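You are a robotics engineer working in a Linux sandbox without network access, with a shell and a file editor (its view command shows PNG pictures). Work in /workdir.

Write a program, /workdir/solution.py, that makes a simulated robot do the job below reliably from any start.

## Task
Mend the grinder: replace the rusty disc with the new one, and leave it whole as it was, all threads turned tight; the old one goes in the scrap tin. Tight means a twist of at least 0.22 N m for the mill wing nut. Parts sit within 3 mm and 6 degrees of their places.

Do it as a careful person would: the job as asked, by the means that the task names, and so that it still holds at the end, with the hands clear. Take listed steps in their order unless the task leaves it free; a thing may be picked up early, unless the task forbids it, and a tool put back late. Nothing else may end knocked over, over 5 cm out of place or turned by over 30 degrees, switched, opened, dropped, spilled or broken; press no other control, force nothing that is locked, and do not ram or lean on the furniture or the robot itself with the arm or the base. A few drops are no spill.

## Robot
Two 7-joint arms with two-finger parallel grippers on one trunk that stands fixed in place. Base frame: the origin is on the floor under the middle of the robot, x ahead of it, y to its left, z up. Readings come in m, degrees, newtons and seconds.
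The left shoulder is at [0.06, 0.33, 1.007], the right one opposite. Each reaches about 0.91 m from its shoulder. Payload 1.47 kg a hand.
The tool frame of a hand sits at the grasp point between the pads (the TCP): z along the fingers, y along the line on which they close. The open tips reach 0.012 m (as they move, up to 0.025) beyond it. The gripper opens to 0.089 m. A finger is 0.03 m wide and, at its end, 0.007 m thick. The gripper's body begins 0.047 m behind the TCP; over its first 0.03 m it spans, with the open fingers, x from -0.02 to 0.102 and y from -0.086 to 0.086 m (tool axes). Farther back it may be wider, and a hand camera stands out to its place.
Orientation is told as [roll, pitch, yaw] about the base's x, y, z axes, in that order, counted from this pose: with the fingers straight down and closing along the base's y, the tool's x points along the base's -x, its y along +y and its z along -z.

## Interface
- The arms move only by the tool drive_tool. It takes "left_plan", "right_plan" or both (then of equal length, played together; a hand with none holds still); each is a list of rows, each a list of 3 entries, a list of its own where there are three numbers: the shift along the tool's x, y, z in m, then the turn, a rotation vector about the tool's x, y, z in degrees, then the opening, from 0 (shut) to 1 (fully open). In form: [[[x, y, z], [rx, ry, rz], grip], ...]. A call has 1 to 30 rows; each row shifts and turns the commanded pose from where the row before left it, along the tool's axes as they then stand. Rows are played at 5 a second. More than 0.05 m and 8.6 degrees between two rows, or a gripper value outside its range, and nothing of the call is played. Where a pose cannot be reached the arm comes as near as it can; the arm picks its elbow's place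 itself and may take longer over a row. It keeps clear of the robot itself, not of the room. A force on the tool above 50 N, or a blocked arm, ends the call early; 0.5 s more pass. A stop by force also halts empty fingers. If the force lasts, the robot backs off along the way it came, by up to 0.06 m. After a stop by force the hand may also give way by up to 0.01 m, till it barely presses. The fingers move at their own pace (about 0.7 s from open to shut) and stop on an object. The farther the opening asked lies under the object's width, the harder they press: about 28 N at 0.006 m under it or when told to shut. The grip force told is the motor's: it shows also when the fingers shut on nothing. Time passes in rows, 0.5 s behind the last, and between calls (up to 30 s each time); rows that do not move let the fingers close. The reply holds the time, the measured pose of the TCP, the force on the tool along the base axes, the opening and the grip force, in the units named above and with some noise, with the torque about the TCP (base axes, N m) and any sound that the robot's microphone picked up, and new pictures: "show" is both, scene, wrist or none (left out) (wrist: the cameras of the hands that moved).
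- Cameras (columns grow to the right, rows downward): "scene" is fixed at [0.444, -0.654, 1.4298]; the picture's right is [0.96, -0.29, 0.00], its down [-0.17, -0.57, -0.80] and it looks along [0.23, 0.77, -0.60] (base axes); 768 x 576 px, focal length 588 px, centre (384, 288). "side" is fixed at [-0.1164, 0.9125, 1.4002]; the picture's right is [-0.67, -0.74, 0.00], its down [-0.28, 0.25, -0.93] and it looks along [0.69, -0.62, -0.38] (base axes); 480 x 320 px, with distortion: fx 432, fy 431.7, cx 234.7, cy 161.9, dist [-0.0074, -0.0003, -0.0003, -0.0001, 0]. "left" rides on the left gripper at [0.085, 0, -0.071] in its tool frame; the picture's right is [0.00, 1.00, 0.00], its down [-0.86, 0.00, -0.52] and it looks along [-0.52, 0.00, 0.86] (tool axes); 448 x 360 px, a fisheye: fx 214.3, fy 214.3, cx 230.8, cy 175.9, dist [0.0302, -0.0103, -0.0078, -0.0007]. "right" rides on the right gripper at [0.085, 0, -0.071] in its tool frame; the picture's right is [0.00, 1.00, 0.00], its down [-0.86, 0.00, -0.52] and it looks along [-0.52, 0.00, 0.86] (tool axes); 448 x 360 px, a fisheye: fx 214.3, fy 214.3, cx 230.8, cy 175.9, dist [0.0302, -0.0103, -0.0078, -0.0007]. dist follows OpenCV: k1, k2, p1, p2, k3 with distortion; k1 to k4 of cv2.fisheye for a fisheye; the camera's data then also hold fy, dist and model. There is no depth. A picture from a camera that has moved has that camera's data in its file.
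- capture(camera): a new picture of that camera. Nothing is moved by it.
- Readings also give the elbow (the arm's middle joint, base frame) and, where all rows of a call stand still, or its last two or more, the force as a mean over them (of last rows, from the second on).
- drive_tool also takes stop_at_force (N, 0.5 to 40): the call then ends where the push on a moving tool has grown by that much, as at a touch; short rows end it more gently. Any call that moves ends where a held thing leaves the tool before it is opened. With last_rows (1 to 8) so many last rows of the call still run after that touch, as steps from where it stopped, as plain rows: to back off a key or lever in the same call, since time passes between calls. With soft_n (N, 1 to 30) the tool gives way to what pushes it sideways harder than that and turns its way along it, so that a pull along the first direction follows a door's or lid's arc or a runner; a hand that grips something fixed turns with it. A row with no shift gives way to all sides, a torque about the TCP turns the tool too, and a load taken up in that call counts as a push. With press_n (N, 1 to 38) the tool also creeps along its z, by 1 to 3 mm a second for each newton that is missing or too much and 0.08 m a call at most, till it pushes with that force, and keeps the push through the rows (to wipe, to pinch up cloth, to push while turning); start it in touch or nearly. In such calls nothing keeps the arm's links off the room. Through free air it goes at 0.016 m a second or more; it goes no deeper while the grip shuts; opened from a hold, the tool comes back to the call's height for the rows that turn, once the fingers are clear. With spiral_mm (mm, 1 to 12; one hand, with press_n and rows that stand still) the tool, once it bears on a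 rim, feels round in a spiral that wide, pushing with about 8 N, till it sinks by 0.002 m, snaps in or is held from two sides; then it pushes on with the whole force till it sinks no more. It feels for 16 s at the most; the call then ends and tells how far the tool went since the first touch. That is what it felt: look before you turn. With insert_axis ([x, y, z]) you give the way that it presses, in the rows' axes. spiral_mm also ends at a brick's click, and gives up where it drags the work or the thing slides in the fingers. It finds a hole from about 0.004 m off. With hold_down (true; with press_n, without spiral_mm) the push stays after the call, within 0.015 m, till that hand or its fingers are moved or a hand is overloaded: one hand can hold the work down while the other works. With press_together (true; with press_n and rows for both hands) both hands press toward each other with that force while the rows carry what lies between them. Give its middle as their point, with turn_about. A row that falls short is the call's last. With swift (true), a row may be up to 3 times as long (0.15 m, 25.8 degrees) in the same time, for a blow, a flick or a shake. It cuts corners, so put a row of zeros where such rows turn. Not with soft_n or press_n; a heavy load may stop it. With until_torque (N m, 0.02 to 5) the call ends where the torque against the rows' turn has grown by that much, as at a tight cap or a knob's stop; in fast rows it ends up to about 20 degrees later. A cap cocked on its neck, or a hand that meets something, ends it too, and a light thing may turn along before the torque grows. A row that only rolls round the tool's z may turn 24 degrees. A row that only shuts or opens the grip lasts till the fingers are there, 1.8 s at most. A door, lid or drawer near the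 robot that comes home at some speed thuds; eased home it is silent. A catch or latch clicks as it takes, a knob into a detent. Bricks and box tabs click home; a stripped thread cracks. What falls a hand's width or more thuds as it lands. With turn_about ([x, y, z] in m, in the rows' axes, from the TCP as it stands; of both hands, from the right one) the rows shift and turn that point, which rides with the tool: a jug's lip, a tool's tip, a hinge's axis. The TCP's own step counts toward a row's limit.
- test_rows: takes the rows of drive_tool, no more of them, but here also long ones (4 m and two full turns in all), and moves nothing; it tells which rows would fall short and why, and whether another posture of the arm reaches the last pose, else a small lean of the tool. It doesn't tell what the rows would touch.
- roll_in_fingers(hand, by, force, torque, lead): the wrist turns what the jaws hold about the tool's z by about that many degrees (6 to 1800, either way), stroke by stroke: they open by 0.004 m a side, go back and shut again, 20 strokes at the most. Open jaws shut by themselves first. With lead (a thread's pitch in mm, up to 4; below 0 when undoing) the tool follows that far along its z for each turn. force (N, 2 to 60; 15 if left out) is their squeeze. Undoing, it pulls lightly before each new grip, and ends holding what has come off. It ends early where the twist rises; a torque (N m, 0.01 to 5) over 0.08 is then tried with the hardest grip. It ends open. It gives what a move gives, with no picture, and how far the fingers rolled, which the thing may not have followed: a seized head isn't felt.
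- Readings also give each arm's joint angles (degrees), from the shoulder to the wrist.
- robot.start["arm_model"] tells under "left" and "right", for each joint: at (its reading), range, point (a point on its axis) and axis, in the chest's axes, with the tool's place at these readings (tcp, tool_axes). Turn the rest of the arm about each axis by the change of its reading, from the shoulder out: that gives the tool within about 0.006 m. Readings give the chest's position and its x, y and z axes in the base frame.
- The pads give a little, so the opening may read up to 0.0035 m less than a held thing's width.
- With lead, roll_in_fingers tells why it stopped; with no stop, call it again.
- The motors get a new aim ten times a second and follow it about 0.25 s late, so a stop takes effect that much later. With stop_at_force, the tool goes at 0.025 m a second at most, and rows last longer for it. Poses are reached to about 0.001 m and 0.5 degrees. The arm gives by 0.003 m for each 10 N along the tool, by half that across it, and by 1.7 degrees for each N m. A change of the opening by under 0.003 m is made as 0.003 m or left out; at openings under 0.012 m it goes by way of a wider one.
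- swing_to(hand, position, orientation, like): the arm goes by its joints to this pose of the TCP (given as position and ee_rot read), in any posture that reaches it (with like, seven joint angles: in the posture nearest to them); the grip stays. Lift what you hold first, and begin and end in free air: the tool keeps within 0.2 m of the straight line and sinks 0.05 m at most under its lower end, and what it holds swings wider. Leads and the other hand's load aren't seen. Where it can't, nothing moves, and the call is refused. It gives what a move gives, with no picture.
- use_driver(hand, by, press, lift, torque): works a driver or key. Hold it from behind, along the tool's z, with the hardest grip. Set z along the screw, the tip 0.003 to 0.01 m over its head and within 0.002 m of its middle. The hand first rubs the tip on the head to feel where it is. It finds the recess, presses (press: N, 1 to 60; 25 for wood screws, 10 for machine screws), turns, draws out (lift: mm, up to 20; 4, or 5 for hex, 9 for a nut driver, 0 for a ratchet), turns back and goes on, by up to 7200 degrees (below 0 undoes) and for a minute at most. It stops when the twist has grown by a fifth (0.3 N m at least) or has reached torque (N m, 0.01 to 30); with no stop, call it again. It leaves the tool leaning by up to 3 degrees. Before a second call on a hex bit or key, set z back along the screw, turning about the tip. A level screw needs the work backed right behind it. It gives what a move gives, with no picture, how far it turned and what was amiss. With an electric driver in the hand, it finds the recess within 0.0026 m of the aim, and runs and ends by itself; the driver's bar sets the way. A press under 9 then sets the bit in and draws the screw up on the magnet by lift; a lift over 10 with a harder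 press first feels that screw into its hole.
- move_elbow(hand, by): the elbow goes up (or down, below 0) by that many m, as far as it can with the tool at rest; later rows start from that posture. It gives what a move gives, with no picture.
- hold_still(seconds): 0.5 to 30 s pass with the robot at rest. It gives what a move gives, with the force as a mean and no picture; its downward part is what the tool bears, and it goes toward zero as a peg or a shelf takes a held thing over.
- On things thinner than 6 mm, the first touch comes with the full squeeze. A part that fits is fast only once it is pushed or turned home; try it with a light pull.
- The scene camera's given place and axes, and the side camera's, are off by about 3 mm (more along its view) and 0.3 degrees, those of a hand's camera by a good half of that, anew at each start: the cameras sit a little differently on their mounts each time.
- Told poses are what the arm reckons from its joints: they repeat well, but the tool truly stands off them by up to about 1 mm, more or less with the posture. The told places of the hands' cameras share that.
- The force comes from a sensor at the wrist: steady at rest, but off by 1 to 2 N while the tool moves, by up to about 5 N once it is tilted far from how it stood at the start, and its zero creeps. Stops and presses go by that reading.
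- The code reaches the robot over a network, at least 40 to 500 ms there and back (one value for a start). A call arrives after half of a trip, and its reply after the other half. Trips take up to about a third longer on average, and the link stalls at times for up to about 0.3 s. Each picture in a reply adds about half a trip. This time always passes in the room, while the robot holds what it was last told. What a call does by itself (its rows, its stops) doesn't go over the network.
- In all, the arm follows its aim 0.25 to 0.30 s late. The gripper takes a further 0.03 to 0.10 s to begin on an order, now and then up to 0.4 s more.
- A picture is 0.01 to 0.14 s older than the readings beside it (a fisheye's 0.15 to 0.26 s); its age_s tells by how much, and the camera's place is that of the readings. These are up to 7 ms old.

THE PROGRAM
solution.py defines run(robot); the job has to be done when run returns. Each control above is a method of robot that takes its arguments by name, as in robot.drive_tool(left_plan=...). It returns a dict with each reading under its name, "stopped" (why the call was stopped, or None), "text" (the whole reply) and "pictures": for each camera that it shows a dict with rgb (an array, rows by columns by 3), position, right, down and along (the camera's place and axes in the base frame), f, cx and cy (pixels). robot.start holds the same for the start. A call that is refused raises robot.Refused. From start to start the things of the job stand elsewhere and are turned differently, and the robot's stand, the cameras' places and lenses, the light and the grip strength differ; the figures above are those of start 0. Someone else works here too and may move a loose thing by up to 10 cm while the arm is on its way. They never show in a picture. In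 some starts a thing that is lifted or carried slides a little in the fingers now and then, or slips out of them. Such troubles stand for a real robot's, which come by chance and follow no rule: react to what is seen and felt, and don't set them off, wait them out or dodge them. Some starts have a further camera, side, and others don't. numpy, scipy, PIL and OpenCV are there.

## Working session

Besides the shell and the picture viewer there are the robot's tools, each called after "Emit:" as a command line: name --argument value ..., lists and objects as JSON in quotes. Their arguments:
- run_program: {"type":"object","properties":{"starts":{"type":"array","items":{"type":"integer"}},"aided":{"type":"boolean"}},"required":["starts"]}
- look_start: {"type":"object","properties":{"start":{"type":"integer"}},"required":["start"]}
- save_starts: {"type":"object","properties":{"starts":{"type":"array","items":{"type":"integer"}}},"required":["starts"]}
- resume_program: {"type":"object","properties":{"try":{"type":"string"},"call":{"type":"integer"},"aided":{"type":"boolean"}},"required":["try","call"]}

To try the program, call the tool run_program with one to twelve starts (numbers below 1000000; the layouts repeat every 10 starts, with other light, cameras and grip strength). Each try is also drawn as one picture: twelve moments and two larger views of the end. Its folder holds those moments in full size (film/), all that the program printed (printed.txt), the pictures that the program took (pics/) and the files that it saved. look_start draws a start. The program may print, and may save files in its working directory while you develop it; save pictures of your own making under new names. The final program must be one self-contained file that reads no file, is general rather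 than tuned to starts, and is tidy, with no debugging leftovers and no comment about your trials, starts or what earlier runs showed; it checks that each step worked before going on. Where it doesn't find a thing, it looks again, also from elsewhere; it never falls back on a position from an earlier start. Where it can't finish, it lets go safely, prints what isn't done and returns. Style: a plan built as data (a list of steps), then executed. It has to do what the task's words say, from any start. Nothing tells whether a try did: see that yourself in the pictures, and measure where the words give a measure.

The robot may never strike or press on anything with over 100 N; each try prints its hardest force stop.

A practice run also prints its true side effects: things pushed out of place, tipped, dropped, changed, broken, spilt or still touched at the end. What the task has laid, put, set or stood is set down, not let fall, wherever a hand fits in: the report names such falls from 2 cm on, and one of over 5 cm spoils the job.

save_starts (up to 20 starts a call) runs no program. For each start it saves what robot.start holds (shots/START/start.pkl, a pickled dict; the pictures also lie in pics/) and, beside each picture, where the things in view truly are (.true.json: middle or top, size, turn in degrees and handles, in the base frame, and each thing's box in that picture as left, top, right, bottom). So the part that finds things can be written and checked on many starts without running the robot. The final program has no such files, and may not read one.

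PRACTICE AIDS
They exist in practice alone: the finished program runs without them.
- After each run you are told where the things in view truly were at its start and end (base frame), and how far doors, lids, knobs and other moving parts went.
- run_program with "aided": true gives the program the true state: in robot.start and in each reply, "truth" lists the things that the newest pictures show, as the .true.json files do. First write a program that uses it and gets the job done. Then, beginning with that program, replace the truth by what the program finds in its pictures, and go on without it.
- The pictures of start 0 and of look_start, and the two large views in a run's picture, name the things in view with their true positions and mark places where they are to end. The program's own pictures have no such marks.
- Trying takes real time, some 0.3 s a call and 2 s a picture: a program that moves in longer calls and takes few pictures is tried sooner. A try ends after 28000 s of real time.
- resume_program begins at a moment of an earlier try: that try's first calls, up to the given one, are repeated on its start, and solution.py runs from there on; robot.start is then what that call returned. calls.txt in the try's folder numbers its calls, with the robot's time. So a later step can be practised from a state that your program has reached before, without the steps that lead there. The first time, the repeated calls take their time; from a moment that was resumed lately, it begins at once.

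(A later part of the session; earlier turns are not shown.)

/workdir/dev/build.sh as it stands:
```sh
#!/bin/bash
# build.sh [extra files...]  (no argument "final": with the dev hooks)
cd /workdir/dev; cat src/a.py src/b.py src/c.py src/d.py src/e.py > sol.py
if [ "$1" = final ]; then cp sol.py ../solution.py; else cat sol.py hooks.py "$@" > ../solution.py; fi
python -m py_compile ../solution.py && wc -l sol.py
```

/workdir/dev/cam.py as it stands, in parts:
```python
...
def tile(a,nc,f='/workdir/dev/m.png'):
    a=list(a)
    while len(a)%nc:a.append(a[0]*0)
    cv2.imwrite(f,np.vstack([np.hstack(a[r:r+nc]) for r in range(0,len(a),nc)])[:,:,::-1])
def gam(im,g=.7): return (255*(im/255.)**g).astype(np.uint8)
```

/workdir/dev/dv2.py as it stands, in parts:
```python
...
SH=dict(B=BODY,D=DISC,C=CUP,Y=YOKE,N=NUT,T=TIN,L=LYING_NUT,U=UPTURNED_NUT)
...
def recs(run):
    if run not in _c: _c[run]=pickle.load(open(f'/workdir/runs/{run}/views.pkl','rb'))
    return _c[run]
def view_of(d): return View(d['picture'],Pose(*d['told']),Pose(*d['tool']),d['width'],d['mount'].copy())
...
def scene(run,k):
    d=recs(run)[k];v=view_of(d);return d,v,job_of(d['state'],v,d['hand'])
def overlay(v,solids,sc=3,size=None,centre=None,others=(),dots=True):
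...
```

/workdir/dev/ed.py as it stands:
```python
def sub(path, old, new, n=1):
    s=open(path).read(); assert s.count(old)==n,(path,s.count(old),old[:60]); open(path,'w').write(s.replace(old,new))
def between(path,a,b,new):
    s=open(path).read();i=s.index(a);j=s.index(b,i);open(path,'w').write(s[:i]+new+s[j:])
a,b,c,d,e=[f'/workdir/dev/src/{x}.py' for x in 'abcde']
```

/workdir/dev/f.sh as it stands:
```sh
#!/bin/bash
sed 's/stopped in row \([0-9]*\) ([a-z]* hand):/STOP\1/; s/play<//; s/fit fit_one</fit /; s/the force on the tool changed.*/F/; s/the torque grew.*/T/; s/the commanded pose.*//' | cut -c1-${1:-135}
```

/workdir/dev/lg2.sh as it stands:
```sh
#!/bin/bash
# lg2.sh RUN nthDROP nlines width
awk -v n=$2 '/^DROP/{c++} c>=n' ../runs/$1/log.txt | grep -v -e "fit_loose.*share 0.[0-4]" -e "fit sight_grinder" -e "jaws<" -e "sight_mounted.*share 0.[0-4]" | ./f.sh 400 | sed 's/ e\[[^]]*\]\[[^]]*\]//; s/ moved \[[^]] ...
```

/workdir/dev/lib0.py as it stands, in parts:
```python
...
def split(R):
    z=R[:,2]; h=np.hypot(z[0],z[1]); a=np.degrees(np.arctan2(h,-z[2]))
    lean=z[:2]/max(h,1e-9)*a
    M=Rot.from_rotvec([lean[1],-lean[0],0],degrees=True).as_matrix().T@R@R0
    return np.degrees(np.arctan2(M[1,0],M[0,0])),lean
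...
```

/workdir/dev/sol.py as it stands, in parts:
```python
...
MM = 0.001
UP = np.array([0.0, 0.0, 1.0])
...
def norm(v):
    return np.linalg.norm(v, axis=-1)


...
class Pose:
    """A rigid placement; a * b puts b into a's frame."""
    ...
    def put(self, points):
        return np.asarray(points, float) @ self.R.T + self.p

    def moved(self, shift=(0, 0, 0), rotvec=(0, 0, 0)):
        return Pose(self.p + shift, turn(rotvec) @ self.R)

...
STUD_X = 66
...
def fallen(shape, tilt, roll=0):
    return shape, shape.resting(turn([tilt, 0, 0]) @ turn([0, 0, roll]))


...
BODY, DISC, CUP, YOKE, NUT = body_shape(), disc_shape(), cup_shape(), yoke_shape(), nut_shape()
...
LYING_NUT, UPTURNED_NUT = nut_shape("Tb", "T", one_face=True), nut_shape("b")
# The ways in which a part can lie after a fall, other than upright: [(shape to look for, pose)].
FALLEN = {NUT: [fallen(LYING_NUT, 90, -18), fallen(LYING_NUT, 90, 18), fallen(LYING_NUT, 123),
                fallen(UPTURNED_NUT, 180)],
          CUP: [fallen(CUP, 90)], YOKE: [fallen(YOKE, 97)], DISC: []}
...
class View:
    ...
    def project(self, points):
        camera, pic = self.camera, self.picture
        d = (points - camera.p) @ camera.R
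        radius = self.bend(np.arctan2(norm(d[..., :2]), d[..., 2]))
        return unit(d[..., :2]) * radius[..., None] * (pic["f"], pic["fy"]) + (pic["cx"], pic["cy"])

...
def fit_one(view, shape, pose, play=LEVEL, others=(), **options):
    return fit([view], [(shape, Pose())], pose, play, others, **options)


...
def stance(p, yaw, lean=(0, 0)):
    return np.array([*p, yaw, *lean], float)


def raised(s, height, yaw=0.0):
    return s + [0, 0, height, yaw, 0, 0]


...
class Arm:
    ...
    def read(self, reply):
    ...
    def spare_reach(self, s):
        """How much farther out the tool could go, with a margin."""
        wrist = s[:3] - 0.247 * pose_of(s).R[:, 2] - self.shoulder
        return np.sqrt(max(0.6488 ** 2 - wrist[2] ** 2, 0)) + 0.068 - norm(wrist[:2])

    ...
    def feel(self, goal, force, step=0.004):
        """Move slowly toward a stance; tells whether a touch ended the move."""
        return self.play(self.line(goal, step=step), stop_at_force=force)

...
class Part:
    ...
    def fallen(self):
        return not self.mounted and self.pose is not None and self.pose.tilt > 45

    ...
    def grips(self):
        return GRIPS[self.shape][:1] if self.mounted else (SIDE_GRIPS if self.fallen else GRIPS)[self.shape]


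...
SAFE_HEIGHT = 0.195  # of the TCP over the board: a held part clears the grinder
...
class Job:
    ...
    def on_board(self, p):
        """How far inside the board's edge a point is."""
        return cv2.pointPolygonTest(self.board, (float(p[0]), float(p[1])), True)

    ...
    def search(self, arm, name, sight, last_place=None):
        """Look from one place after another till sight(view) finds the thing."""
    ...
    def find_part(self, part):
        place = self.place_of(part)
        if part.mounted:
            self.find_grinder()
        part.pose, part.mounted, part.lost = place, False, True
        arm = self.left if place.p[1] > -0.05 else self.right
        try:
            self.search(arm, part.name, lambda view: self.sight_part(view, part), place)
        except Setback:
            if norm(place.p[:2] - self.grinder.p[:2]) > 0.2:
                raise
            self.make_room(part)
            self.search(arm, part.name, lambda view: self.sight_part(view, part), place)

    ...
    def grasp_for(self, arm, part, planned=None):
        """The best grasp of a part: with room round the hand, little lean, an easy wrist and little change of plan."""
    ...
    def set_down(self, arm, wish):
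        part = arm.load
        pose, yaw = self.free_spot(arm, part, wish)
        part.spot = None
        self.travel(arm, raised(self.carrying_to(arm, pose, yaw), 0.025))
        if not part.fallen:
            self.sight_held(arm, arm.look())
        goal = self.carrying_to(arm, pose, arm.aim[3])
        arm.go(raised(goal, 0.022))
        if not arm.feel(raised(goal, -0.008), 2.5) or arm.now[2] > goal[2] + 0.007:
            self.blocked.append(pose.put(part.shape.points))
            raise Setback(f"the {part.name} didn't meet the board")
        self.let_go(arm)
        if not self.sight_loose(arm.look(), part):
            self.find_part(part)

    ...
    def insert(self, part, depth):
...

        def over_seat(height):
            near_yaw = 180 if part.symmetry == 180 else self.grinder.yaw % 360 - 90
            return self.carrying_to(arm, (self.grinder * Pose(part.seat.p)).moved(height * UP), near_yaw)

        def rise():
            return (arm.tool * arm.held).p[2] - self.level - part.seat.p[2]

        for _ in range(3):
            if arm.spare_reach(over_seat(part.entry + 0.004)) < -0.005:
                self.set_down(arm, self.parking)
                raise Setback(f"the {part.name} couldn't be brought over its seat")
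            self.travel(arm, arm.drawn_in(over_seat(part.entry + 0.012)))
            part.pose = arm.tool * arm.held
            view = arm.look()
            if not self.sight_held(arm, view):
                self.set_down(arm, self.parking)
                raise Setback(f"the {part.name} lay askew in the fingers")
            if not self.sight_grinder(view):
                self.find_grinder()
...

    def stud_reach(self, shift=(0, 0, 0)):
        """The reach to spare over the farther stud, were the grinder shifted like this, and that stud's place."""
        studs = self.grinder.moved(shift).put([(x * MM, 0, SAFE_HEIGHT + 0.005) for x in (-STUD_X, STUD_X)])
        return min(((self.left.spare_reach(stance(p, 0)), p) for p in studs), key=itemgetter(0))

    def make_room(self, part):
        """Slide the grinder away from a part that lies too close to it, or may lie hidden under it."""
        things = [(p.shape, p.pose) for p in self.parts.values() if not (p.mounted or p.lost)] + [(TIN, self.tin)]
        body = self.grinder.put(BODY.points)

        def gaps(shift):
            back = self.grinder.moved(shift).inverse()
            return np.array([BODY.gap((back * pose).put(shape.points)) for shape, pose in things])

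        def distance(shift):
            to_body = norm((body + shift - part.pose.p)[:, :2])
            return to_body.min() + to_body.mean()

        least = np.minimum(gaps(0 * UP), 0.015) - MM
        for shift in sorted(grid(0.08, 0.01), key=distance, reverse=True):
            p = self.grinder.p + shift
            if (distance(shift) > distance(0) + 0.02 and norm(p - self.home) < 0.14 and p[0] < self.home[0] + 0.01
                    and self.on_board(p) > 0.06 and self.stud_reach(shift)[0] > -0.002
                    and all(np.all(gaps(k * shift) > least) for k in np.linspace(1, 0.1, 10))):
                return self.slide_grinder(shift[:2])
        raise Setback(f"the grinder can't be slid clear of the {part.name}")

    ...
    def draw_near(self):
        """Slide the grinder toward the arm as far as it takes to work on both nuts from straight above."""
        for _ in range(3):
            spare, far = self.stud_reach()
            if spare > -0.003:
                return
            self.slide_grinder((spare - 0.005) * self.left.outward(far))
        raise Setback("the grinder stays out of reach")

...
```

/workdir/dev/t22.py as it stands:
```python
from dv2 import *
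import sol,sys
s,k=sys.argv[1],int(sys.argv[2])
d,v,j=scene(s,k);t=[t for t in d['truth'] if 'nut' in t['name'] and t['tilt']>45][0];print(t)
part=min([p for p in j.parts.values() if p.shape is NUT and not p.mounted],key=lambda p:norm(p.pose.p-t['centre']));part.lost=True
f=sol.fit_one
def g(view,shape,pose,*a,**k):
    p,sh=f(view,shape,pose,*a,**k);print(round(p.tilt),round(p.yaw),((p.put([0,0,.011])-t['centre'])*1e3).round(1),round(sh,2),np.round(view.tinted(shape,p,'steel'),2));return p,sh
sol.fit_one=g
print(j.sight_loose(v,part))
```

```bash
cd /workdir/dev; cat > t26.py <<'E'
from dv2 import *
ims=[]
for run,k,fis in [('020_start88',8,[1,4]),('020_start88',7,[])]:
    d=recs(run)[k];v=view_of(d);F=[f for f in d['fits'] if f[0] in 'NLU']
    t=[t for t in d['truth'] if 'nut' in t['name'] and t['tilt']>45][0];c=v.project(np.array([t['centre']]))[0]
    ims.append(overlay(v,[],6,(400,400),centre=c,dots=False))
    for i in fis: f=F[i];ims.append(overlay(v,[(SH[f[0]],Pose(f[2],f[3]))],6,(400,400),centre=c))
    if fis:
        f=[f for f in recs(run)[7]['fits'] if f[0]=='L'][1];p=Pose(f[2],f[3]);ims.append(overlay(v,[(LYING_NUT,p)],6,(400,400),centre=c));print(fit_one(v,LYING_NUT,p)[1])
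d=recs('020_start82')[-1]
for d in recs('020_start82')[::-1]:
    if 'search' in d['who'] and norm(d['tool'][0][:2]-np.array([.667,.317]))<.05:
        v=view_of(d);ims.append(overlay(v,[],5,(400,400),centre=v.project(np.array([[.667,.317,.873]]))[0],dots=False));break
tile(ims,3)
E
python t26.py; ./lg2.sh 020_start83 1 40 170 | grep -v "fit L"
```

```text
0.017857142857142856
DROP first wing nut False row 4 grinder [693.3 190.5 730.3] y-64.1 t0.0 [([0.583, 0.192, 0.738], 110.0, 123), ([0.721, 0.13, 0.867], -64.0, 0)]
!!! Setback the first wing nut slipped out of the fingers
--- recover
101 214s l go<let_go n2 [663.6 249.4 958.0] y166 F[-0.4 0.0 -0.3] w18.1 
102 216s l go<travel n3 [663.9 249.1 925.1] y172 F[-0.2 -0.1 -0.1] w18.1 
103 LOOK 7 search<find_part<recover
    fit sight_grinder<sight_part B [693.1 191.3 730.3] y-64.0 t0.0 share 0.90 ERR [0.1 1.3 0.8] y0.0 t0
=== take off the first wing nut (t=216, call 103)
104 223s l go<travel n12 [692.8 190.6 906.0] y116 F[-0.1 -0.1 -0.2] w42.1 
105 LOOK 8 reach_for<slide_grinder<make_room
    fit sight_grinder<sight_part B [693.4 190.6 730.3] y-64.0 t0.0 share 0.95 ERR [0.4 0.6 0.8] y0.0 t0
    fit sight_mounted<sight_part Y [693.3 190.7 848.5] y-64.0 t0.0 share 0.98 ERR [1.3 0.7 0.5] y0.0 t0
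106 225s l go<reach_for n2 [694.0 190.7 899.1] y116 F[-0.2 -0.2 -0.2] w42.1 
107 227s l feel<reach_for n7 [693.5 190.3 874.2] y116 F[-0.2 -0.1 -0.4] w42.1 
109 234s l feel<slide_grinder n19 [675.8 128.1 874.5] y116 F[1.9 7.4 -0.2] T-0.10 w24.0 
110 235s l slide_grinder<make_room n1 [675.8 128.1 874.5] y116 F[-2.5 -0.8 0.4] w24.0 
112 238s l go<let_go n2 [676.1 128.8 906.6] y116 F[-0.1 0.1 -0.1] w41.6 
113 LOOK 9 slide_grinder<make_room<reach_for
    fit sight_grinder<slide_grinder B [676.5 129.2 730.3] y-64.4 t0.0 share 0.96 ERR [0.5 1.2 0.8] y-0.4 t0
!!! Setback the grinder can't be slid clear of the first wing nut
--- recover
114 240s l go<let_go n2 [676.7 128.8 938.8] y116 F[0.0 -0.3 0.3] w41.6 
=== take off the first wing nut (t=240, call 114)
!!! Setback the grinder can't be slid clear of the first wing nut
--- recover
115 242s l go<let_go n2 [676.3 129.0 970.8] y116 F[-0.1 -0.2 -0.3] w41.6 
=== take off the first wing nut (t=242, call 115)
!!! Setback the grinder can't be slid clear of the first wing nut
--- recover
116 243s l go<let_go n2 [676.0 128.5 1002.4] y116 F[0.0 -0.1 0.0] w41.6 
=== take off the first wing nut (t=243, call 116)
!!! Setback the grinder can't be slid clear of the first wing nut
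117 245s l go<let_go n2 [676.5 129.0 1034.5] y116 F[-0.3 -0.1 -0.1] w41.6 
118 249s l go<travel n15 [380.4 380.9 1060.0] y116 F[-0.2 -0.1 -0.2] w41.6 
mount [-0.74  0.57  1.18 -0.13 -0.03 -0.01] real 688 sim 248.7
```

View /workdir/dev/m.png

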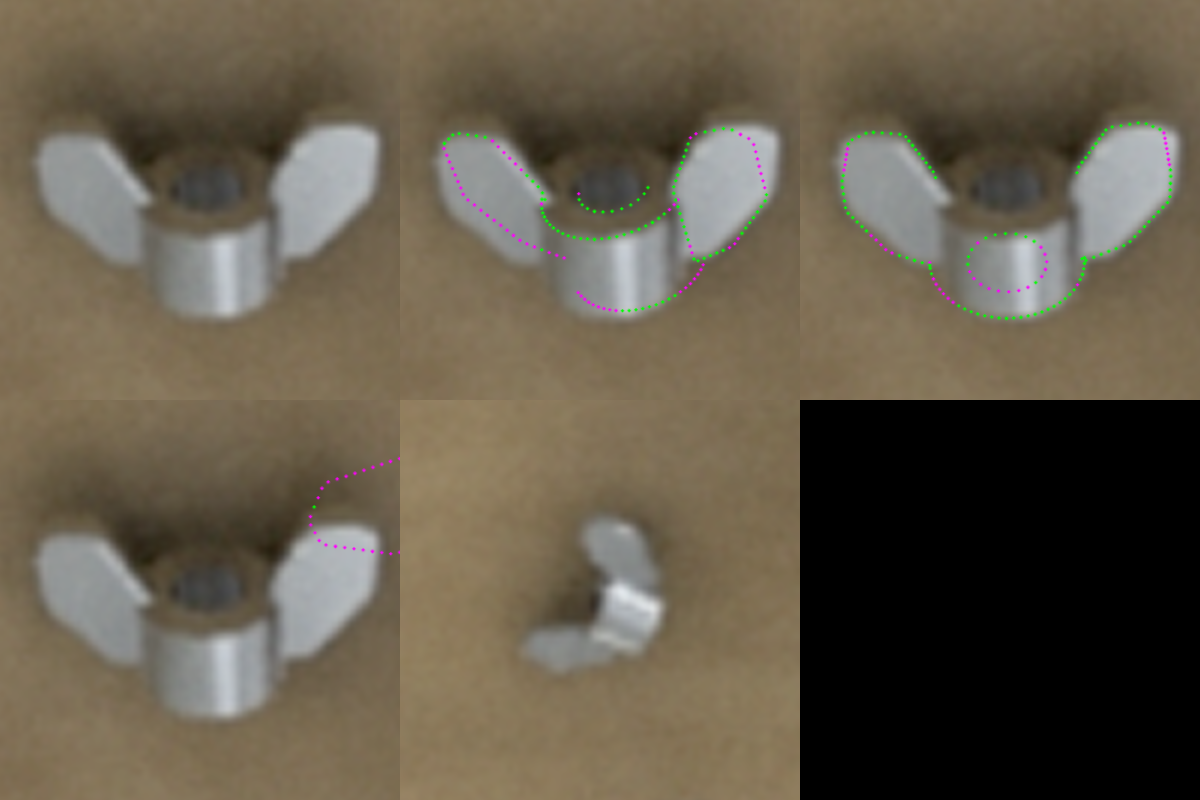

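```bash
cd /workdir/dev; for s in 81 85 87 90; do echo "== $s"; python - $s <<'E'
import sys,re
L=open(f'/workdir/runs/020_start{sys.argv[1]}/log.txt').read().split('\n')
for i,l in enumerate(L):
    if l.startswith('!!!') and not L[i-1].startswith('DROP'):
        o=[x for x in L[max(0,i-40):i+1] if not x.startswith('    fit') or float(re.search(r'share (\S+)',x)[1])>.64 and 'sight_grinder' not in x]
        for x in o[-8:]: print(re.sub(r' moved \[.*?\]| e\[.*?\]\[.*?\]|play<|fit_one<| J\[.*','',x)[:190])
        print()
E
done
```

```text
== 81
419 LOOK 50 reach_for<pick<insert
    fit fit_loose<sight_loose N [617.8 532.3 729.5] y78.5 t0.0 share 0.90 ERR [-1.2 1.3 -0.5] y0.5 t0
420 942s l go<reach_for n2 [617.4 532.6 781.6] y259 F[0.1 -0.1 0.3] T0.00 w34.7 
421 944s l feel<reach_for n7 [617.2 532.3 755.9] y259 F[0.1 -0.2 0.1] T0.00 w34.7 
422 946s l jaws<take n1 [617.6 532.5 756.7] y259 F[0.1 0.3 0.2] T0.00 w16.8 
423 947s l feel<take n2 [617.6 532.5 761.1] y259 F[0.1 0.0 -0.3] T-0.01 w16.8 
424 950s l go<travel n24 [617.6 531.9 924.8] y187 F[0.0 0.3 0.3] T-0.01 w0.0 stopped in row 9 (left hand): the held thing left the tool; the commanded pose is now the measured one heard: thu
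!!! Setback the second wing nut slipped out of the fingers

== 85
119 LOOK 13 reach_for<pick<take_off
    fit fit_loose<sight_loose L [692.0 521.9 744.1] y46.5 t123.0 share 0.86 ERR [0.7 0.6 0.1] y0.5 t123
120 252s l go<reach_for n2 [705.6 508.7 779.6] y136 F[-0.4 0.0 -0.1] T-0.02 w54.8 
121 254s l feel<reach_for n7 [705.9 508.8 756.0] y136 F[-0.3 0.2 0.0] T-0.02 w54.8 
122 256s l jaws<take n1 [705.7 508.7 755.7] y136 F[-0.2 0.4 0.1] T-0.02 w38.0 
123 257s l feel<take n2 [705.3 508.6 759.9] y136 F[-0.3 0.0 -0.5] T-0.01 w38.0 
124 260s l go<travel n19 [705.0 510.9 926.0] y137 F[-0.3 0.2 0.2] T-0.02 w0.0 stopped in row 6 (left hand): the held thing left the tool; the commanded pose is now the measured one heard: th
!!! Setback the first wing nut slipped out of the fingers

    fit fit_loose<sight_loose C [640.0 382.0 730.5] y43.1 t0.0 share 0.90 ERR [-0.0 1.0 0.5] y-0.0 t0
    fit fit_loose<sight_loose C [642.7 390.7 743.4] y3.8 t90.0 share 0.71 ERR [3.3 1.7 5.4] y0.0 t0
300 631s l go<travel n17 [640.0 382.3 789.1] y283 F[-0.3 -0.1 -0.2] T0.00 w44.0 
301 LOOK 41 reach_for<pick<insert
    fit fit_loose<sight_loose C [639.8 381.6 730.5] y56.1 t0.0 share 0.98 ERR [-0.2 0.6 0.5] y0.0 t0
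302 634s l go<reach_for n2 [639.3 381.6 782.7] y281 F[-0.5 -0.3 0.0] T0.00 w44.0 
303 635s l feel<reach_for n7 [639.6 381.7 782.7] y281 F[-0.9 0.0 0.4] T0.01 w44.0 stopped in row 2 (left hand): the force on the tool changed by as much as was asked; the commanded pose now 
!!! Setback the fingers met something beside the thrust cup

== 87
313 578s l go<reach_for n2 [682.2 502.7 779.5] y134 F[-0.3 0.2 -0.4] T-0.01 w56.1 
314 580s l feel<reach_for n7 [683.4 502.9 754.4] y134 F[-0.4 0.4 -0.1] T-0.01 w56.1 
315 582s l jaws<take n1 [683.4 503.0 754.7] y134 F[-0.6 0.1 0.4] T-0.01 w36.7 
316 583s l feel<take n2 [682.9 503.0 759.4] y134 F[-0.3 0.4 -0.4] T-0.01 w36.7 
317 589s l go<travel n27 [663.0 511.2 784.4] y166 F[-0.2 0.1 -0.4] T0.00 w36.7  lean[66 -16]
318 590s l go<set_down n2 [662.8 511.5 781.0] y166 F[-0.1 0.1 -0.2] T-0.03 w36.7  lean[66 -16]
319 592s l feel<set_down n8 [662.7 510.6 760.6] y166 F[-0.1 -0.3 0.3] T0.01 w3.5 stopped in row 7 (left hand): the force on the tool changed by as much as was asked; the commanded pose now l
!!! Setback the first wing nut slipped out of the fingers

== 90
216 LOOK 22 reach_for<pick<take_off_old_disc
    fit sight_mounted<sight_part D [699.6 270.0 809.7] y-50.7 t0.0 share 0.75 ERR [-0.4 1.0 1.2] y0.3 t0
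217 378s l go<reach_for n2 [698.5 270.4 871.9] y159 F[-0.1 -0.1 -0.6] T-0.01 w46.8 
218 380s l feel<reach_for n7 [699.2 269.7 846.8] y159 F[0.0 -0.1 -0.4] T0.00 w46.8 
219 382s l jaws<take n1 [699.0 269.8 846.6] y159 F[0.2 0.1 -0.3] T0.01 w28.1 
220 384s l feel<take n9 [699.3 269.7 879.3] y159 F[-0.2 0.1 -2.9] T-0.01 w28.1 
221 388s l go<travel n22 [618.8 -80.2 915.0] y144 F[0.3 0.0 0.1] T0.01 w0.0 stopped in row 14 (left hand): the held thing left the tool; the commanded pose is now the measured one heard: thu
!!! Setback the rusty disc slipped out of the fingers

294 LOOK 38 reach_for<pick<insert
    fit fit_loose<sight_loose L [725.9 426.8 744.3] y64.3 t123.0 share 0.82 ERR [0.2 0.8 0.3] y1.3 t123
295 513s l go<reach_for n2 [743.7 418.5 779.9] y154 F[-0.3 0.0 -0.7] T0.00 w54.0 
296 515s l feel<reach_for n7 [743.9 418.6 755.8] y154 F[-0.2 -0.1 -0.5] T0.00 w54.0 
297 517s l jaws<take n1 [744.0 418.5 755.9] y154 F[-0.2 -0.1 -0.5] T0.00 w37.9 
298 518s l feel<take n2 [743.7 418.5 760.5] y154 F[-0.5 0.2 -1.0] T0.00 w37.9 
299 522s l go<travel n21 [647.5 469.5 867.6] y194 F[-0.4 0.4 -0.5] T-0.04 w0.0 stopped in row 16 (left hand): the held thing left the tool; the commanded pose is now the measured one heard: 
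!!! Setback the first wing nut slipped out of the fingers
```

```bash
cd /workdir/dev; cat > p3.py <<'E'
from ed import *
sub(b,'''FALLEN = {NUT: [fallen(LYING_NUT, 90, -18), fallen(LYING_NUT, 90, 18), fallen(LYING_NUT, 123),
                fallen(UPTURNED_NUT, 180)],''','''FALLEN = {NUT: [*(fallen(LYING_NUT, 90, roll) for roll in range(-18, 19, 9)), fallen(LYING_NUT, 123),
                fallen(UPTURNED_NUT, 180)],''')
sub(e,'''        if not arm.feel(raised(goal, -0.008), 2.5) or arm.now[2] > goal[2] + 0.007:
            self.blocked''','''        if not arm.feel(raised(goal, -0.008), 2.5) or arm.now[2] > goal[2] + (0.018 if part.fallen else 0.007):
            self.blocked''')
sub(e,'''and self.on_board(p) > 0.06 and self.stud_reach(shift)[0] > -0.002
''','''and self.on_board(p) > 0.06 and self.left.spare_reach(stance(p + 0.15 * UP, 0)) > 0
''')
between(e,'    def stud_reach(','    def make_room','')
between(e,'        for _ in range(3):\n            spare, far = self.stud_reach()','            if spare > -0.003','''        for _ in range(3):
            studs = self.grinder.put([(x * MM, 0, SAFE_HEIGHT + 0.005) for x in (-STUD_X, STUD_X)])
            spare, far = min(((self.left.spare_reach(stance(p, 0)), p) for p in studs), key=itemgetter(0))
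''')
sub(e,'self.grinder.p[:2]) > 0.2:','self.grinder.p[:2]) > 0.3:')
E
python p3.py; ./build.sh; python t22.py 020_start88 8 | head -9; cat > t27.py <<'E'
from dv2 import *
d,v,j=scene('020_start83',8);part=j.parts['first wing nut'];print(j.grinder.p,j.home,j.grasp_for(j.left,part).room)
j.slide_grinder=lambda s:(print(s),setattr(j,'grinder',j.grinder.moved((*s,0))))
j.make_room(part);g=j.grasp_for(j.left,part);print(g.room,part.grips.index(g.grip))
E
python t27.py
```

```text
1472 sol.py
{'name': 'mill wing nut', 'centre': [0.669, 0.295, 0.738], 'size': [0.038, 0.017, 0.022], 'yaw': -27.0, 'tilt': 90, 'foot_top_z': [0.73, 0.747]}
0 -158 [ 2.3 -6.1  4.1] 0.35 [0.6  0.12]
90 166 [2.7 1.8 1.7] 0.58 [0.73 0.01]
90 160 [1.6 1.8 1.7] 0.8 [0.77 0.  ]
90 154 [1.9 1.9 1.7] 0.85 [0.77 0.  ]
90 146 [2.  1.5 1.7] 0.72 [0.78 0.  ]
90 141 [1.5 2.5 1.7] 0.51 [0.72 0.04]
123 154 [ 0.8 -0.3  0.7] 0.55 [0.82 0.01]
180 153 [2.3 3.1 3.7] 0.73 [0.78 0.  ]
[0.69 0.19 0.73] [0.74 0.18 0.73] -0.014441158549923422
[ 0.04 -0.06]
0.019219515408805385 0
```

```bash
cd /workdir/dev; ./build.sh final; cp -r src src_v5
```

```text
1472 sol.py
```

Emit:
run_program --starts '[100,101,102,103,104,105,106,107,108,109,110,111]'

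```text
start 100: the program ran to its end; ended at 814 s after 421 calls; force stops 0; side effects: none; picture: runs/021_start100/film.png
truly, at the start (base frame, m): spare corn grinder middle [0.694, 0.257, 0.801], turned -51.0 degrees; fixed grinding ring middle [0.708, 0.268, 0.804], turned -51.0 degrees; new disc middle [0.628, 0.059, 0.74], turned 76.0 degrees; brass thrust cup middle [0.708, 0.268, 0.838], turned -51.0 degrees; red mill yoke middle [0.708, 0.268, 0.865], turned -51.0 degrees; mill wing nut middle [0.667, 0.319, 0.867], turned -51.0 degrees; mill wing nut middle [0.749, 0.216, 0.867], turned -51.0 degrees; rusty disc middle [0.708, 0.268, 0.819], turned -51.0 degrees; scrap tin top [0.72, -0.203, 0.734], turned -92.0 degrees
truly, at the end (base frame, m): spare corn grinder middle [0.686, 0.258, 0.801], turned -51.0 degrees; fixed grinding ring middle [0.7, 0.269, 0.804], turned -51.0 degrees; new disc middle [0.7, 0.27, 0.819], turned 129.0 degrees; brass thrust cup middle [0.7, 0.27, 0.838], turned 0.0 degrees; red mill yoke middle [0.7, 0.27, 0.865], turned -51.0 degrees; mill wing nut middle [0.658, 0.321, 0.867], turned -68.0 degrees; mill wing nut middle [0.741, 0.218, 0.867], turned -77.0 degrees; rusty disc middle [0.712, -0.204, 0.744], turned -79.0 degrees; scrap tin top [0.72, -0.203, 0.734], turned -92.0 degrees
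The grinder is mended and the rusty disc lies in the scrap tin.

start 101: the program ran to its end; ended at 826 s after 407 calls; force stops 0; side effects: none; picture: runs/021_start101/film.png
truly, at the start (base frame, m): spare corn grinder middle [0.711, 0.262, 0.801], turned -85.0 degrees; fixed grinding ring middle [0.728, 0.264, 0.804], turned -85.0 degrees; new disc middle [0.671, 0.034, 0.74], turned -174.0 degrees; brass thrust cup middle [0.728, 0.264, 0.838], turned -85.0 degrees; red mill yoke middle [0.728, 0.264, 0.865], turned -85.0 degrees; mill wing nut middle [0.722, 0.329, 0.867], turned -85.0 degrees; mill wing nut middle [0.734, 0.198, 0.867], turned -85.0 degrees; rusty disc middle [0.728, 0.264, 0.819], turned -85.0 degrees; scrap tin top [0.682, -0.128, 0.734], turned 149.0 degrees
truly, at the end (base frame, m): spare corn grinder middle [0.711, 0.262, 0.801], turned -85.0 degrees; fixed grinding ring middle [0.728, 0.264, 0.804], turned -85.0 degrees; new disc middle [0.728, 0.263, 0.819], turned -145.0 degrees; brass thrust cup middle [0.729, 0.263, 0.838], turned -72.0 degrees; red mill yoke middle [0.728, 0.263, 0.865], turned -85.0 degrees; mill wing nut middle [0.722, 0.329, 0.867], turned -111.0 degrees; mill wing nut middle [0.734, 0.198, 0.867], turned -112.0 degrees; rusty disc middle [0.679, -0.126, 0.744], turned -72.0 degrees; scrap tin top [0.682, -0.128, 0.734], turned 149.0 degrees
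The grinder is mended and the rusty disc lies in the scrap tin.

start 102: the program ran to its end; ended at 859 s after 412 calls; force stops 0; side effects: none; picture: runs/021_start102/film.png
truly, at the start (base frame, m): spare corn grinder middle [0.702, 0.37, 0.801], turned -134.0 degrees; fixed grinding ring middle [0.715, 0.358, 0.804], turned -134.0 degrees; new disc middle [0.747, 0.114, 0.74], turned 61.0 degrees; brass thrust cup middle [0.715, 0.358, 0.838], turned -134.0 degrees; red mill yoke middle [0.715, 0.358, 0.865], turned -134.0 degrees; mill wing nut middle [0.76, 0.406, 0.867], turned -134.0 degrees; mill wing nut middle [0.669, 0.31, 0.867], turned -134.0 degrees; rusty disc middle [0.715, 0.358, 0.819], turned -134.0 degrees; scrap tin top [0.765, -0.104, 0.734], turned -89.0 degrees
truly, at the end (base frame, m): spare corn grinder middle [0.687, 0.368, 0.801], turned -133.0 degrees; fixed grinding ring middle [0.7, 0.356, 0.804], turned -133.0 degrees; new disc middle [0.7, 0.356, 0.819], turned 47.0 degrees; brass thrust cup middle [0.701, 0.356, 0.838], turned 96.0 degrees; red mill yoke middle [0.701, 0.356, 0.865], turned -133.0 degrees; mill wing nut middle [0.745, 0.404, 0.867], turned 22.0 degrees; mill wing nut middle [0.654, 0.308, 0.867], turned -158.0 degrees; rusty disc middle [0.759, -0.105, 0.744], turned 168.0 degrees; scrap tin top [0.765, -0.104, 0.734], turned -89.0 degrees
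The grinder is mended and the rusty disc lies in the scrap tin.

start 103: the program ran to its end; ended at 1017 s after 374 calls; force stops 0; side effects: none; picture: runs/021_start103/film.png
truly, at the start (base frame, m): spare corn grinder middle [0.723, 0.168, 0.801], turned -64.0 degrees; fixed grinding ring middle [0.738, 0.176, 0.804], turned -64.0 degrees; new disc middle [0.578, -0.026, 0.74], turned 106.0 degrees; brass thrust cup middle [0.738, 0.176, 0.838], turned -64.0 degrees; red mill yoke middle [0.738, 0.176, 0.865], turned -64.0 degrees; mill wing nut middle [0.709, 0.235, 0.867], turned -64.0 degrees; mill wing nut middle [0.768, 0.117, 0.867], turned -64.0 degrees; rusty disc middle [0.738, 0.176, 0.819], turned -64.0 degrees; scrap tin top [0.703, -0.248, 0.734], turned -92.0 degrees
truly, at the end (base frame, m): spare corn grinder middle [0.657, 0.125, 0.801], turned -65.0 degrees; fixed grinding ring middle [0.673, 0.132, 0.804], turned -65.0 degrees; new disc middle [0.578, -0.026, 0.74], turned 106.0 degrees; brass thrust cup middle [0.674, 0.132, 0.838], turned -65.0 degrees; red mill yoke middle [0.673, 0.131, 0.865], turned -65.0 degrees; mill wing nut middle [0.643, 0.46, 0.741], turned -137.0 degrees; mill wing nut middle [0.686, 0.108, 0.867], turned -89.0 degrees; rusty disc middle [0.673, 0.132, 0.819], turned -65.0 degrees; scrap tin top [0.703, -0.248, 0.734], turned -92.0 degrees
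take off the second wing nut: the second wing nut slipped out of the fingers
take off the second wing nut: the second wing nut is nowhere to be seen
take off the second wing nut: the second wing nut is nowhere to be seen
take off the second wing nut: the second wing nut is nowhere to be seen
take off the second wing nut: the second wing nut is nowhere to be seen
Not done: take off the second wing nut; take off the yoke; take off the thrust cup; take off the rusty disc; put on the new disc; put on the thrust cup; put on the yoke; screw the first wing nut tight; screw the second wing nut tight; put the rusty disc in the scrap tin; slide the grinder back to its place; take the hands clear

start 104: the program ran to its end; ended at 860 s after 403 calls; force stops 0; side effects: none; picture: runs/021_start104/film.png
truly, at the start (base frame, m): spare corn grinder middle [0.701, 0.199, 0.801], turned -114.0 degrees; fixed grinding ring middle [0.718, 0.192, 0.804], turned -114.0 degrees; new disc middle [0.619, -0.052, 0.74], turned -179.0 degrees; brass thrust cup middle [0.718, 0.192, 0.838], turned -114.0 degrees; red mill yoke middle [0.718, 0.192, 0.865], turned -114.0 degrees; mill wing nut middle [0.744, 0.253, 0.867], turned -114.0 degrees; mill wing nut middle [0.691, 0.132, 0.867], turned -114.0 degrees; rusty disc middle [0.718, 0.192, 0.819], turned -114.0 degrees; scrap tin top [0.741, -0.302, 0.734], turned -90.0 degrees
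truly, at the end (base frame, m): spare corn grinder middle [0.701, 0.199, 0.801], turned -114.0 degrees; fixed grinding ring middle [0.717, 0.192, 0.804], turned -114.0 degrees; new disc middle [0.717, 0.193, 0.819], turned -174.0 degrees; brass thrust cup middle [0.716, 0.193, 0.838], turned -139.0 degrees; red mill yoke middle [0.716, 0.193, 0.865], turned -113.0 degrees; mill wing nut middle [0.743, 0.253, 0.867], turned -136.0 degrees; mill wing nut middle [0.69, 0.132, 0.867], turned 42.0 degrees; rusty disc middle [0.735, -0.306, 0.744], turned -88.0 degrees; scrap tin top [0.741, -0.302, 0.734], turned -90.0 degrees
The grinder is mended and the rusty disc lies in the scrap tin.

start 105: the program ran to its end; ended at 774 s after 396 calls; force stops 0; side effects: none; picture: runs/021_start105/film.png
truly, at the start (base frame, m): spare corn grinder middle [0.726, 0.387, 0.801], turned -76.0 degrees; fixed grinding ring middle [0.743, 0.392, 0.804], turned -76.0 degrees; new disc middle [0.584, 0.177, 0.74], turned -142.0 degrees; brass thrust cup middle [0.743, 0.392, 0.838], turned -76.0 degrees; red mill yoke middle [0.743, 0.392, 0.865], turned -76.0 degrees; mill wing nut middle [0.727, 0.456, 0.867], turned -76.0 degrees; mill wing nut middle [0.759, 0.328, 0.867], turned -76.0 degrees; rusty disc middle [0.743, 0.392, 0.819], turned -76.0 degrees; scrap tin top [0.712, 0.009, 0.734], turned -94.0 degrees; scrap tin middle [0.712, 0.009, 0.741], turned -94.0 degrees
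truly, at the end (base frame, m): spare corn grinder middle [0.718, 0.387, 0.801], turned -77.0 degrees; fixed grinding ring middle [0.735, 0.391, 0.804], turned -77.0 degrees; new disc middle [0.734, 0.392, 0.819], turned -137.0 degrees; brass thrust cup middle [0.734, 0.392, 0.838], turned -60.0 degrees; red mill yoke middle [0.735, 0.392, 0.865], turned -77.0 degrees; mill wing nut middle [0.719, 0.456, 0.867], turned -103.0 degrees; mill wing nut middle [0.75, 0.327, 0.867], turned -97.0 degrees; rusty disc middle [0.706, 0.012, 0.744], turned -116.0 degrees; scrap tin top [0.711, 0.009, 0.734], turned -94.0 degrees
The grinder is mended and the rusty disc lies in the scrap tin.

start 106: the program ran to its end; ended at 695 s after 394 calls; force stops 0; side effects: none; picture: runs/021_start106/film.png
truly, at the start (base frame, m): spare corn grinder middle [0.704, 0.237, 0.801], turned -111.0 degrees; fixed grinding ring middle [0.72, 0.231, 0.804], turned -111.0 degrees; new disc middle [0.744, 0.036, 0.74], turned 157.0 degrees; brass thrust cup middle [0.72, 0.231, 0.838], turned -111.0 degrees; red mill yoke middle [0.72, 0.231, 0.865], turned -111.0 degrees; mill wing nut middle [0.744, 0.293, 0.867], turned -111.0 degrees; mill wing nut middle [0.696, 0.17, 0.867], turned -111.0 degrees; rusty disc middle [0.72, 0.231, 0.819], turned -111.0 degrees; scrap tin top [0.723, -0.183, 0.734], turned -89.0 degrees; fridge door middle [0.413, 0.994, 0.933], turned to 0.0 degrees (shut 0.0, open 120.0)
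truly, at the end (base frame, m): spare corn grinder middle [0.705, 0.237, 0.801], turned -111.0 degrees; fixed grinding ring middle [0.721, 0.231, 0.804], turned -111.0 degrees; new disc middle [0.721, 0.23, 0.819], turned -171.0 degrees; brass thrust cup middle [0.721, 0.23, 0.838], turned -117.0 degrees; red mill yoke middle [0.722, 0.232, 0.865], turned -111.0 degrees; mill wing nut middle [0.745, 0.292, 0.867], turned 43.0 degrees; mill wing nut middle [0.697, 0.169, 0.867], turned 47.0 degrees; rusty disc middle [0.716, -0.182, 0.744], turned -138.0 degrees; scrap tin top [0.724, -0.183, 0.734], turned -89.0 degrees
truly, parts that move: fridge door turns from 0 (shut) to 120 (open) degrees: 0 at the start, 0 to 0 on the way, 0 at the end
The grinder is mended and the rusty disc lies in the scrap tin.

start 107: the program ran to its end; ended at 759 s after 417 calls; force stops 0; side effects: none; picture: runs/021_start107/film.png
truly, at the start (base frame, m): spare corn grinder middle [0.728, 0.316, 0.801], turned -113.0 degrees; fixed grinding ring middle [0.744, 0.31, 0.804], turned -113.0 degrees; new disc middle [0.612, -0.011, 0.74], turned 27.0 degrees; brass thrust cup middle [0.744, 0.31, 0.838], turned -113.0 degrees; red mill yoke middle [0.744, 0.31, 0.865], turned -113.0 degrees; mill wing nut middle [0.77, 0.37, 0.867], turned -113.0 degrees; mill wing nut middle [0.717, 0.249, 0.867], turned -113.0 degrees; rusty disc middle [0.744, 0.31, 0.819], turned -113.0 degrees; scrap tin top [0.767, -0.143, 0.734], turned -85.0 degrees
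truly, at the end (base frame, m): spare corn grinder middle [0.726, 0.316, 0.801], turned -112.0 degrees; fixed grinding ring middle [0.742, 0.31, 0.804], turned -112.0 degrees; new disc middle [0.742, 0.309, 0.819], turned 9.0 degrees; red mill yoke middle [0.742, 0.31, 0.865], turned -112.0 degrees; mill wing nut middle [0.767, 0.37, 0.867], turned 41.0 degrees; mill wing nut middle [0.717, 0.248, 0.867], turned 46.0 degrees; rusty disc middle [0.761, -0.146, 0.744], turned 165.0 degrees; scrap tin top [0.767, -0.143, 0.734], turned -85.0 degrees
The grinder is mended and the rusty disc lies in the scrap tin.

start 108: the program ran to its end; ended at 836 s after 427 calls; force stops 0; side effects: none; picture: runs/021_start108/film.png
truly, at the start (base frame, m): spare corn grinder middle [0.707, 0.141, 0.801], turned -95.0 degrees; fixed grinding ring middle [0.725, 0.139, 0.804], turned -95.0 degrees; new disc middle [0.715, -0.042, 0.74], turned 176.0 degrees; brass thrust cup middle [0.725, 0.139, 0.838], turned -95.0 degrees; red mill yoke middle [0.725, 0.139, 0.865], turned -95.0 degrees; mill wing nut middle [0.731, 0.205, 0.867], turned -95.0 degrees; mill wing nut middle [0.719, 0.073, 0.867], turned -95.0 degrees; rusty disc middle [0.725, 0.139, 0.819], turned -95.0 degrees; scrap tin top [0.734, -0.172, 0.734], turned -92.0 degrees
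truly, at the end (base frame, m): spare corn grinder middle [0.707, 0.141, 0.801], turned -95.0 degrees; fixed grinding ring middle [0.725, 0.14, 0.804], turned -95.0 degrees; new disc middle [0.725, 0.14, 0.819], turned -155.0 degrees; brass thrust cup middle [0.725, 0.14, 0.838], turned -71.0 degrees; red mill yoke middle [0.724, 0.141, 0.865], turned 85.0 degrees; mill wing nut middle [0.73, 0.206, 0.867], turned 58.0 degrees; mill wing nut middle [0.718, 0.074, 0.867], turned 63.0 degrees; rusty disc middle [0.727, -0.174, 0.744], turned -77.0 degrees; scrap tin top [0.734, -0.172, 0.734], turned -92.0 degrees
The grinder is mended and the rusty disc lies in the scrap tin.

start 109: the program ran to its end; ended at 834 s after 401 calls; force stops 0; side effects: none; picture: runs/021_start109/film.png
truly, at the start (base frame, m): spare corn grinder middle [0.727, 0.278, 0.801], turned -68.0 degrees; fixed grinding ring middle [0.744, 0.285, 0.804], turned -68.0 degrees; new disc middle [0.576, 0.098, 0.74], turned 75.0 degrees; brass thrust cup middle [0.744, 0.285, 0.838], turned -68.0 degrees; red mill yoke middle [0.744, 0.285, 0.865], turned -68.0 degrees; mill wing nut middle [0.719, 0.346, 0.867], turned -68.0 degrees; mill wing nut middle [0.768, 0.223, 0.867], turned -68.0 degrees; rusty disc middle [0.744, 0.285, 0.819], turned -68.0 degrees; scrap tin top [0.711, -0.015, 0.734], turned -7.0 degrees
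truly, at the end (base frame, m): spare corn grinder middle [0.725, 0.278, 0.801], turned -68.0 degrees; fixed grinding ring middle [0.742, 0.285, 0.804], turned -68.0 degrees; new disc middle [0.741, 0.285, 0.819], turned 112.0 degrees; brass thrust cup middle [0.741, 0.285, 0.838], turned -14.0 degrees; red mill yoke middle [0.741, 0.285, 0.865], turned -68.0 degrees; mill wing nut middle [0.717, 0.346, 0.867], turned -86.0 degrees; mill wing nut middle [0.766, 0.223, 0.867], turned -97.0 degrees; rusty disc middle [0.704, -0.012, 0.744], turned -118.0 degrees; scrap tin top [0.711, -0.015, 0.734], turned -7.0 degrees
The grinder is mended and the rusty disc lies in the scrap tin.

start 110: the program ran to its end; ended at 756 s after 420 calls; force stops 0; side effects: none; picture: runs/021_start110/film.png
truly, at the start (base frame, m): spare corn grinder middle [0.694, 0.257, 0.801], turned -51.0 degrees; fixed grinding ring middle [0.708, 0.268, 0.804], turned -51.0 degrees; new disc middle [0.628, 0.059, 0.74], turned 76.0 degrees; brass thrust cup middle [0.708, 0.268, 0.838], turned -51.0 degrees; red mill yoke middle [0.708, 0.268, 0.865], turned -51.0 degrees; mill wing nut middle [0.667, 0.319, 0.867], turned -51.0 degrees; mill wing nut middle [0.749, 0.216, 0.867], turned -51.0 degrees; rusty disc middle [0.708, 0.268, 0.819], turned -51.0 degrees; scrap tin top [0.72, -0.203, 0.734], turned -92.0 degrees
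truly, at the end (base frame, m): spare corn grinder middle [0.685, 0.257, 0.801], turned -51.0 degrees; fixed grinding ring middle [0.698, 0.268, 0.804], turned -51.0 degrees; new disc middle [0.698, 0.267, 0.819], turned 129.0 degrees; brass thrust cup middle [0.698, 0.267, 0.838], turned 14.0 degrees; red mill yoke middle [0.698, 0.267, 0.865], turned -51.0 degrees; mill wing nut middle [0.657, 0.319, 0.867], turned -75.0 degrees; mill wing nut middle [0.74, 0.216, 0.867], turned -75.0 degrees; rusty disc middle [0.717, -0.201, 0.744], turned -79.0 degrees; scrap tin top [0.72, -0.203, 0.734], turned -92.0 degrees
The grinder is mended and the rusty disc lies in the scrap tin.

start 111: the program ran to its end; ended at 715 s after 400 calls; force stops 0; side effects: none; picture: runs/021_start111/film.png
truly, at the start (base frame, m): spare corn grinder middle [0.711, 0.262, 0.801], turned -85.0 degrees; fixed grinding ring middle [0.728, 0.264, 0.804], turned -85.0 degrees; new disc middle [0.671, 0.034, 0.74], turned -174.0 degrees; brass thrust cup middle [0.728, 0.264, 0.838], turned -85.0 degrees; red mill yoke middle [0.728, 0.264, 0.865], turned -85.0 degrees; mill wing nut middle [0.722, 0.329, 0.867], turned -85.0 degrees; mill wing nut middle [0.734, 0.198, 0.867], turned -85.0 degrees; rusty disc middle [0.728, 0.264, 0.819], turned -85.0 degrees; scrap tin top [0.682, -0.128, 0.734], turned 149.0 degrees; scrap tin middle [0.682, -0.128, 0.741], turned 149.0 degrees
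truly, at the end (base frame, m): spare corn grinder middle [0.71, 0.262, 0.801], turned -85.0 degrees; fixed grinding ring middle [0.727, 0.263, 0.804], turned -85.0 degrees; new disc middle [0.728, 0.263, 0.819], turned -145.0 degrees; brass thrust cup middle [0.727, 0.263, 0.838], turned -68.0 degrees; red mill yoke middle [0.727, 0.263, 0.865], turned -85.0 degrees; mill wing nut middle [0.722, 0.329, 0.867], turned -104.0 degrees; mill wing nut middle [0.733, 0.198, 0.867], turned 73.0 degrees; rusty disc middle [0.676, -0.129, 0.744], turned -72.0 degrees; scrap tin top [0.682, -0.128, 0.734], turned 149.0 degrees
The grinder is mended and the rusty disc lies in the scrap tin.
```

```bash
cd /workdir/dev; cmp sol.py ../solution.py && echo same; ls ../runs/021_start103 ../runs/021_start103/film; ls ../runs/021_start103/pics | grep png | head -24 | tr '\n' ' '; ls ../runs/021_start107/pics | grep png | tail -8 | tr '\n' ' '; sed -n 1,3p ../runs/021_start103/calls.txt | cut -c1-200; grep -n -i "left the tool" ../runs/021_start103/calls.txt | cut -c1-200
```

```text
same
../runs/021_start103:
calls.txt
film
film.png
pics
printed.txt
solution.py

../runs/021_start103/film:
00_0s.png
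01_38s.png
02_75s.png
03_113s.png
04_161s.png
05_232s.png
06_290s.png
07_406s.png
08_593s.png
09_746s.png
10_887s.png
11_1017s.png
000_left.png 000_right.png 000_scene.png 000_side.png 004_left.png 007_left.png 009_left.png 012_left.png 018_left.png 028_left.png 031_left.png 128_left.png 133_left.png 136_left.png 211_left.png 214_left.png 216_left.png 218_left.png 220_left.png 223_left.png 225_left.png 234_left.png 236_left.png 238_left.png 371_left.png 377_left.png 441_left.png 445_right.png 451_right.png 456_right.png 459_left.png 467_left.png 1 2.7 s drive_tool
2 6.4 s drive_tool
3 6.7 s capture
```

View /workdir/runs/021_start107/film.png

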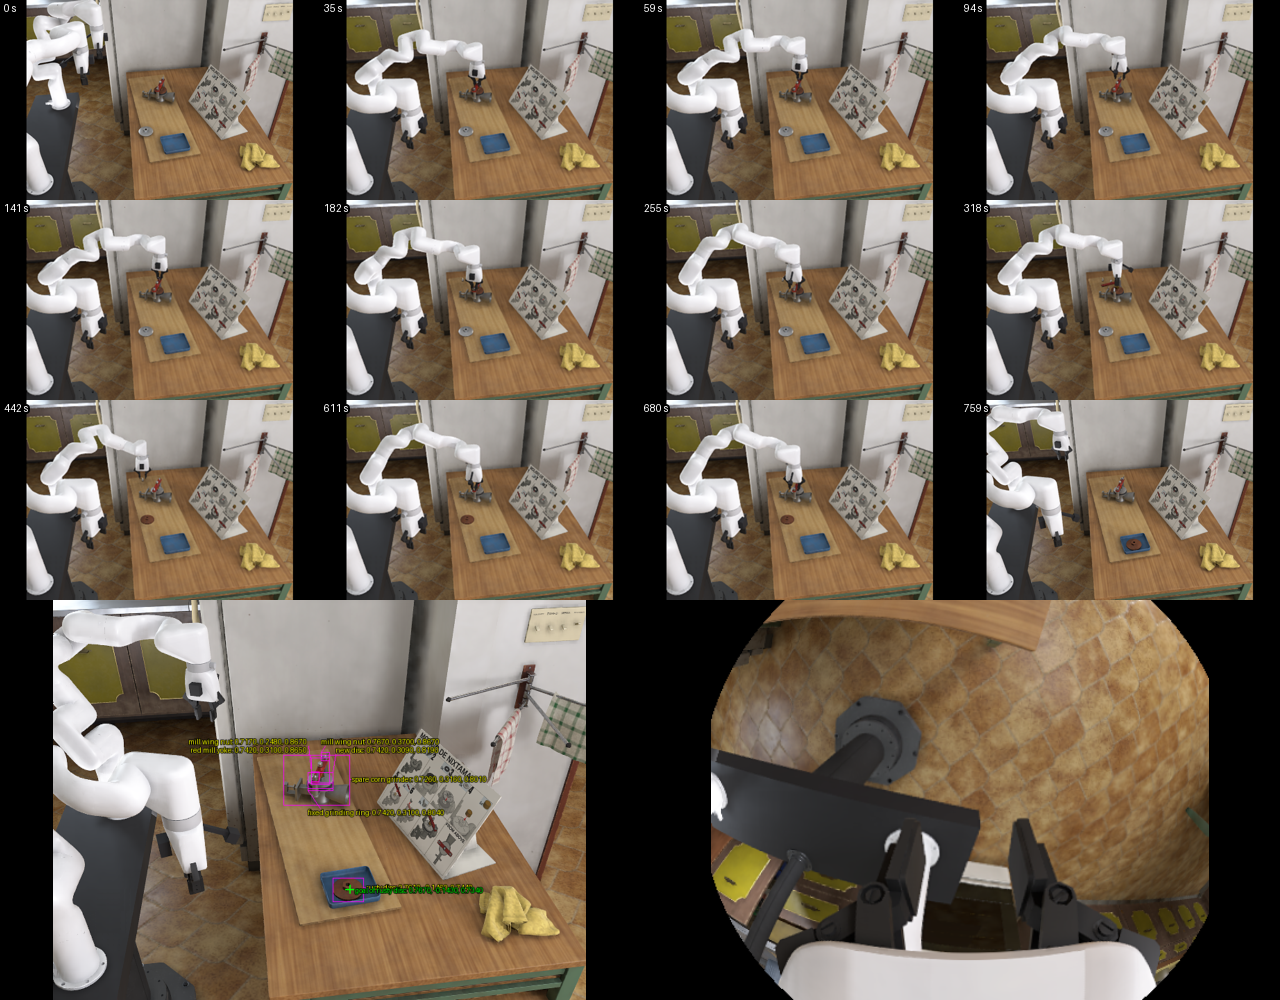

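```bash
cd /workdir/dev; python - <<'E'
import cv2,glob,numpy as np
from cam import tile,gam
from PIL import Image
f=sorted(glob.glob('/workdir/runs/021_start107/pics/*_left.png'));print([x[-12:-9] for x in f])
L=f[-6:-3]+[f'/workdir/runs/021_start103/pics/{n}_left.png' for n in (211,214,216)]
ims=[]
for x in L:
    im=cv2.resize(gam(np.array(Image.open(x).convert('RGB')),.75),None,fx=1.25,fy=1.25,interpolation=cv2.INTER_CUBIC);cv2.putText(im,x[23:26]+x[-13:-9],(5,20),0,.6,(255,255,0),2);ims.append(im)
tile(ims,3)
E
```

```text
['000', '004', '007', '009', '012', '018', '028', '030', '107', '113', '116', '185', '190', '192', '199', '204', '207', '213', '219', '221', '227', '233', '235', '241', '248', '251', '257', '262', '265', '271', '276', '278', '285', '291', '362', '365', '371', '377', '441', '459', '467']
```

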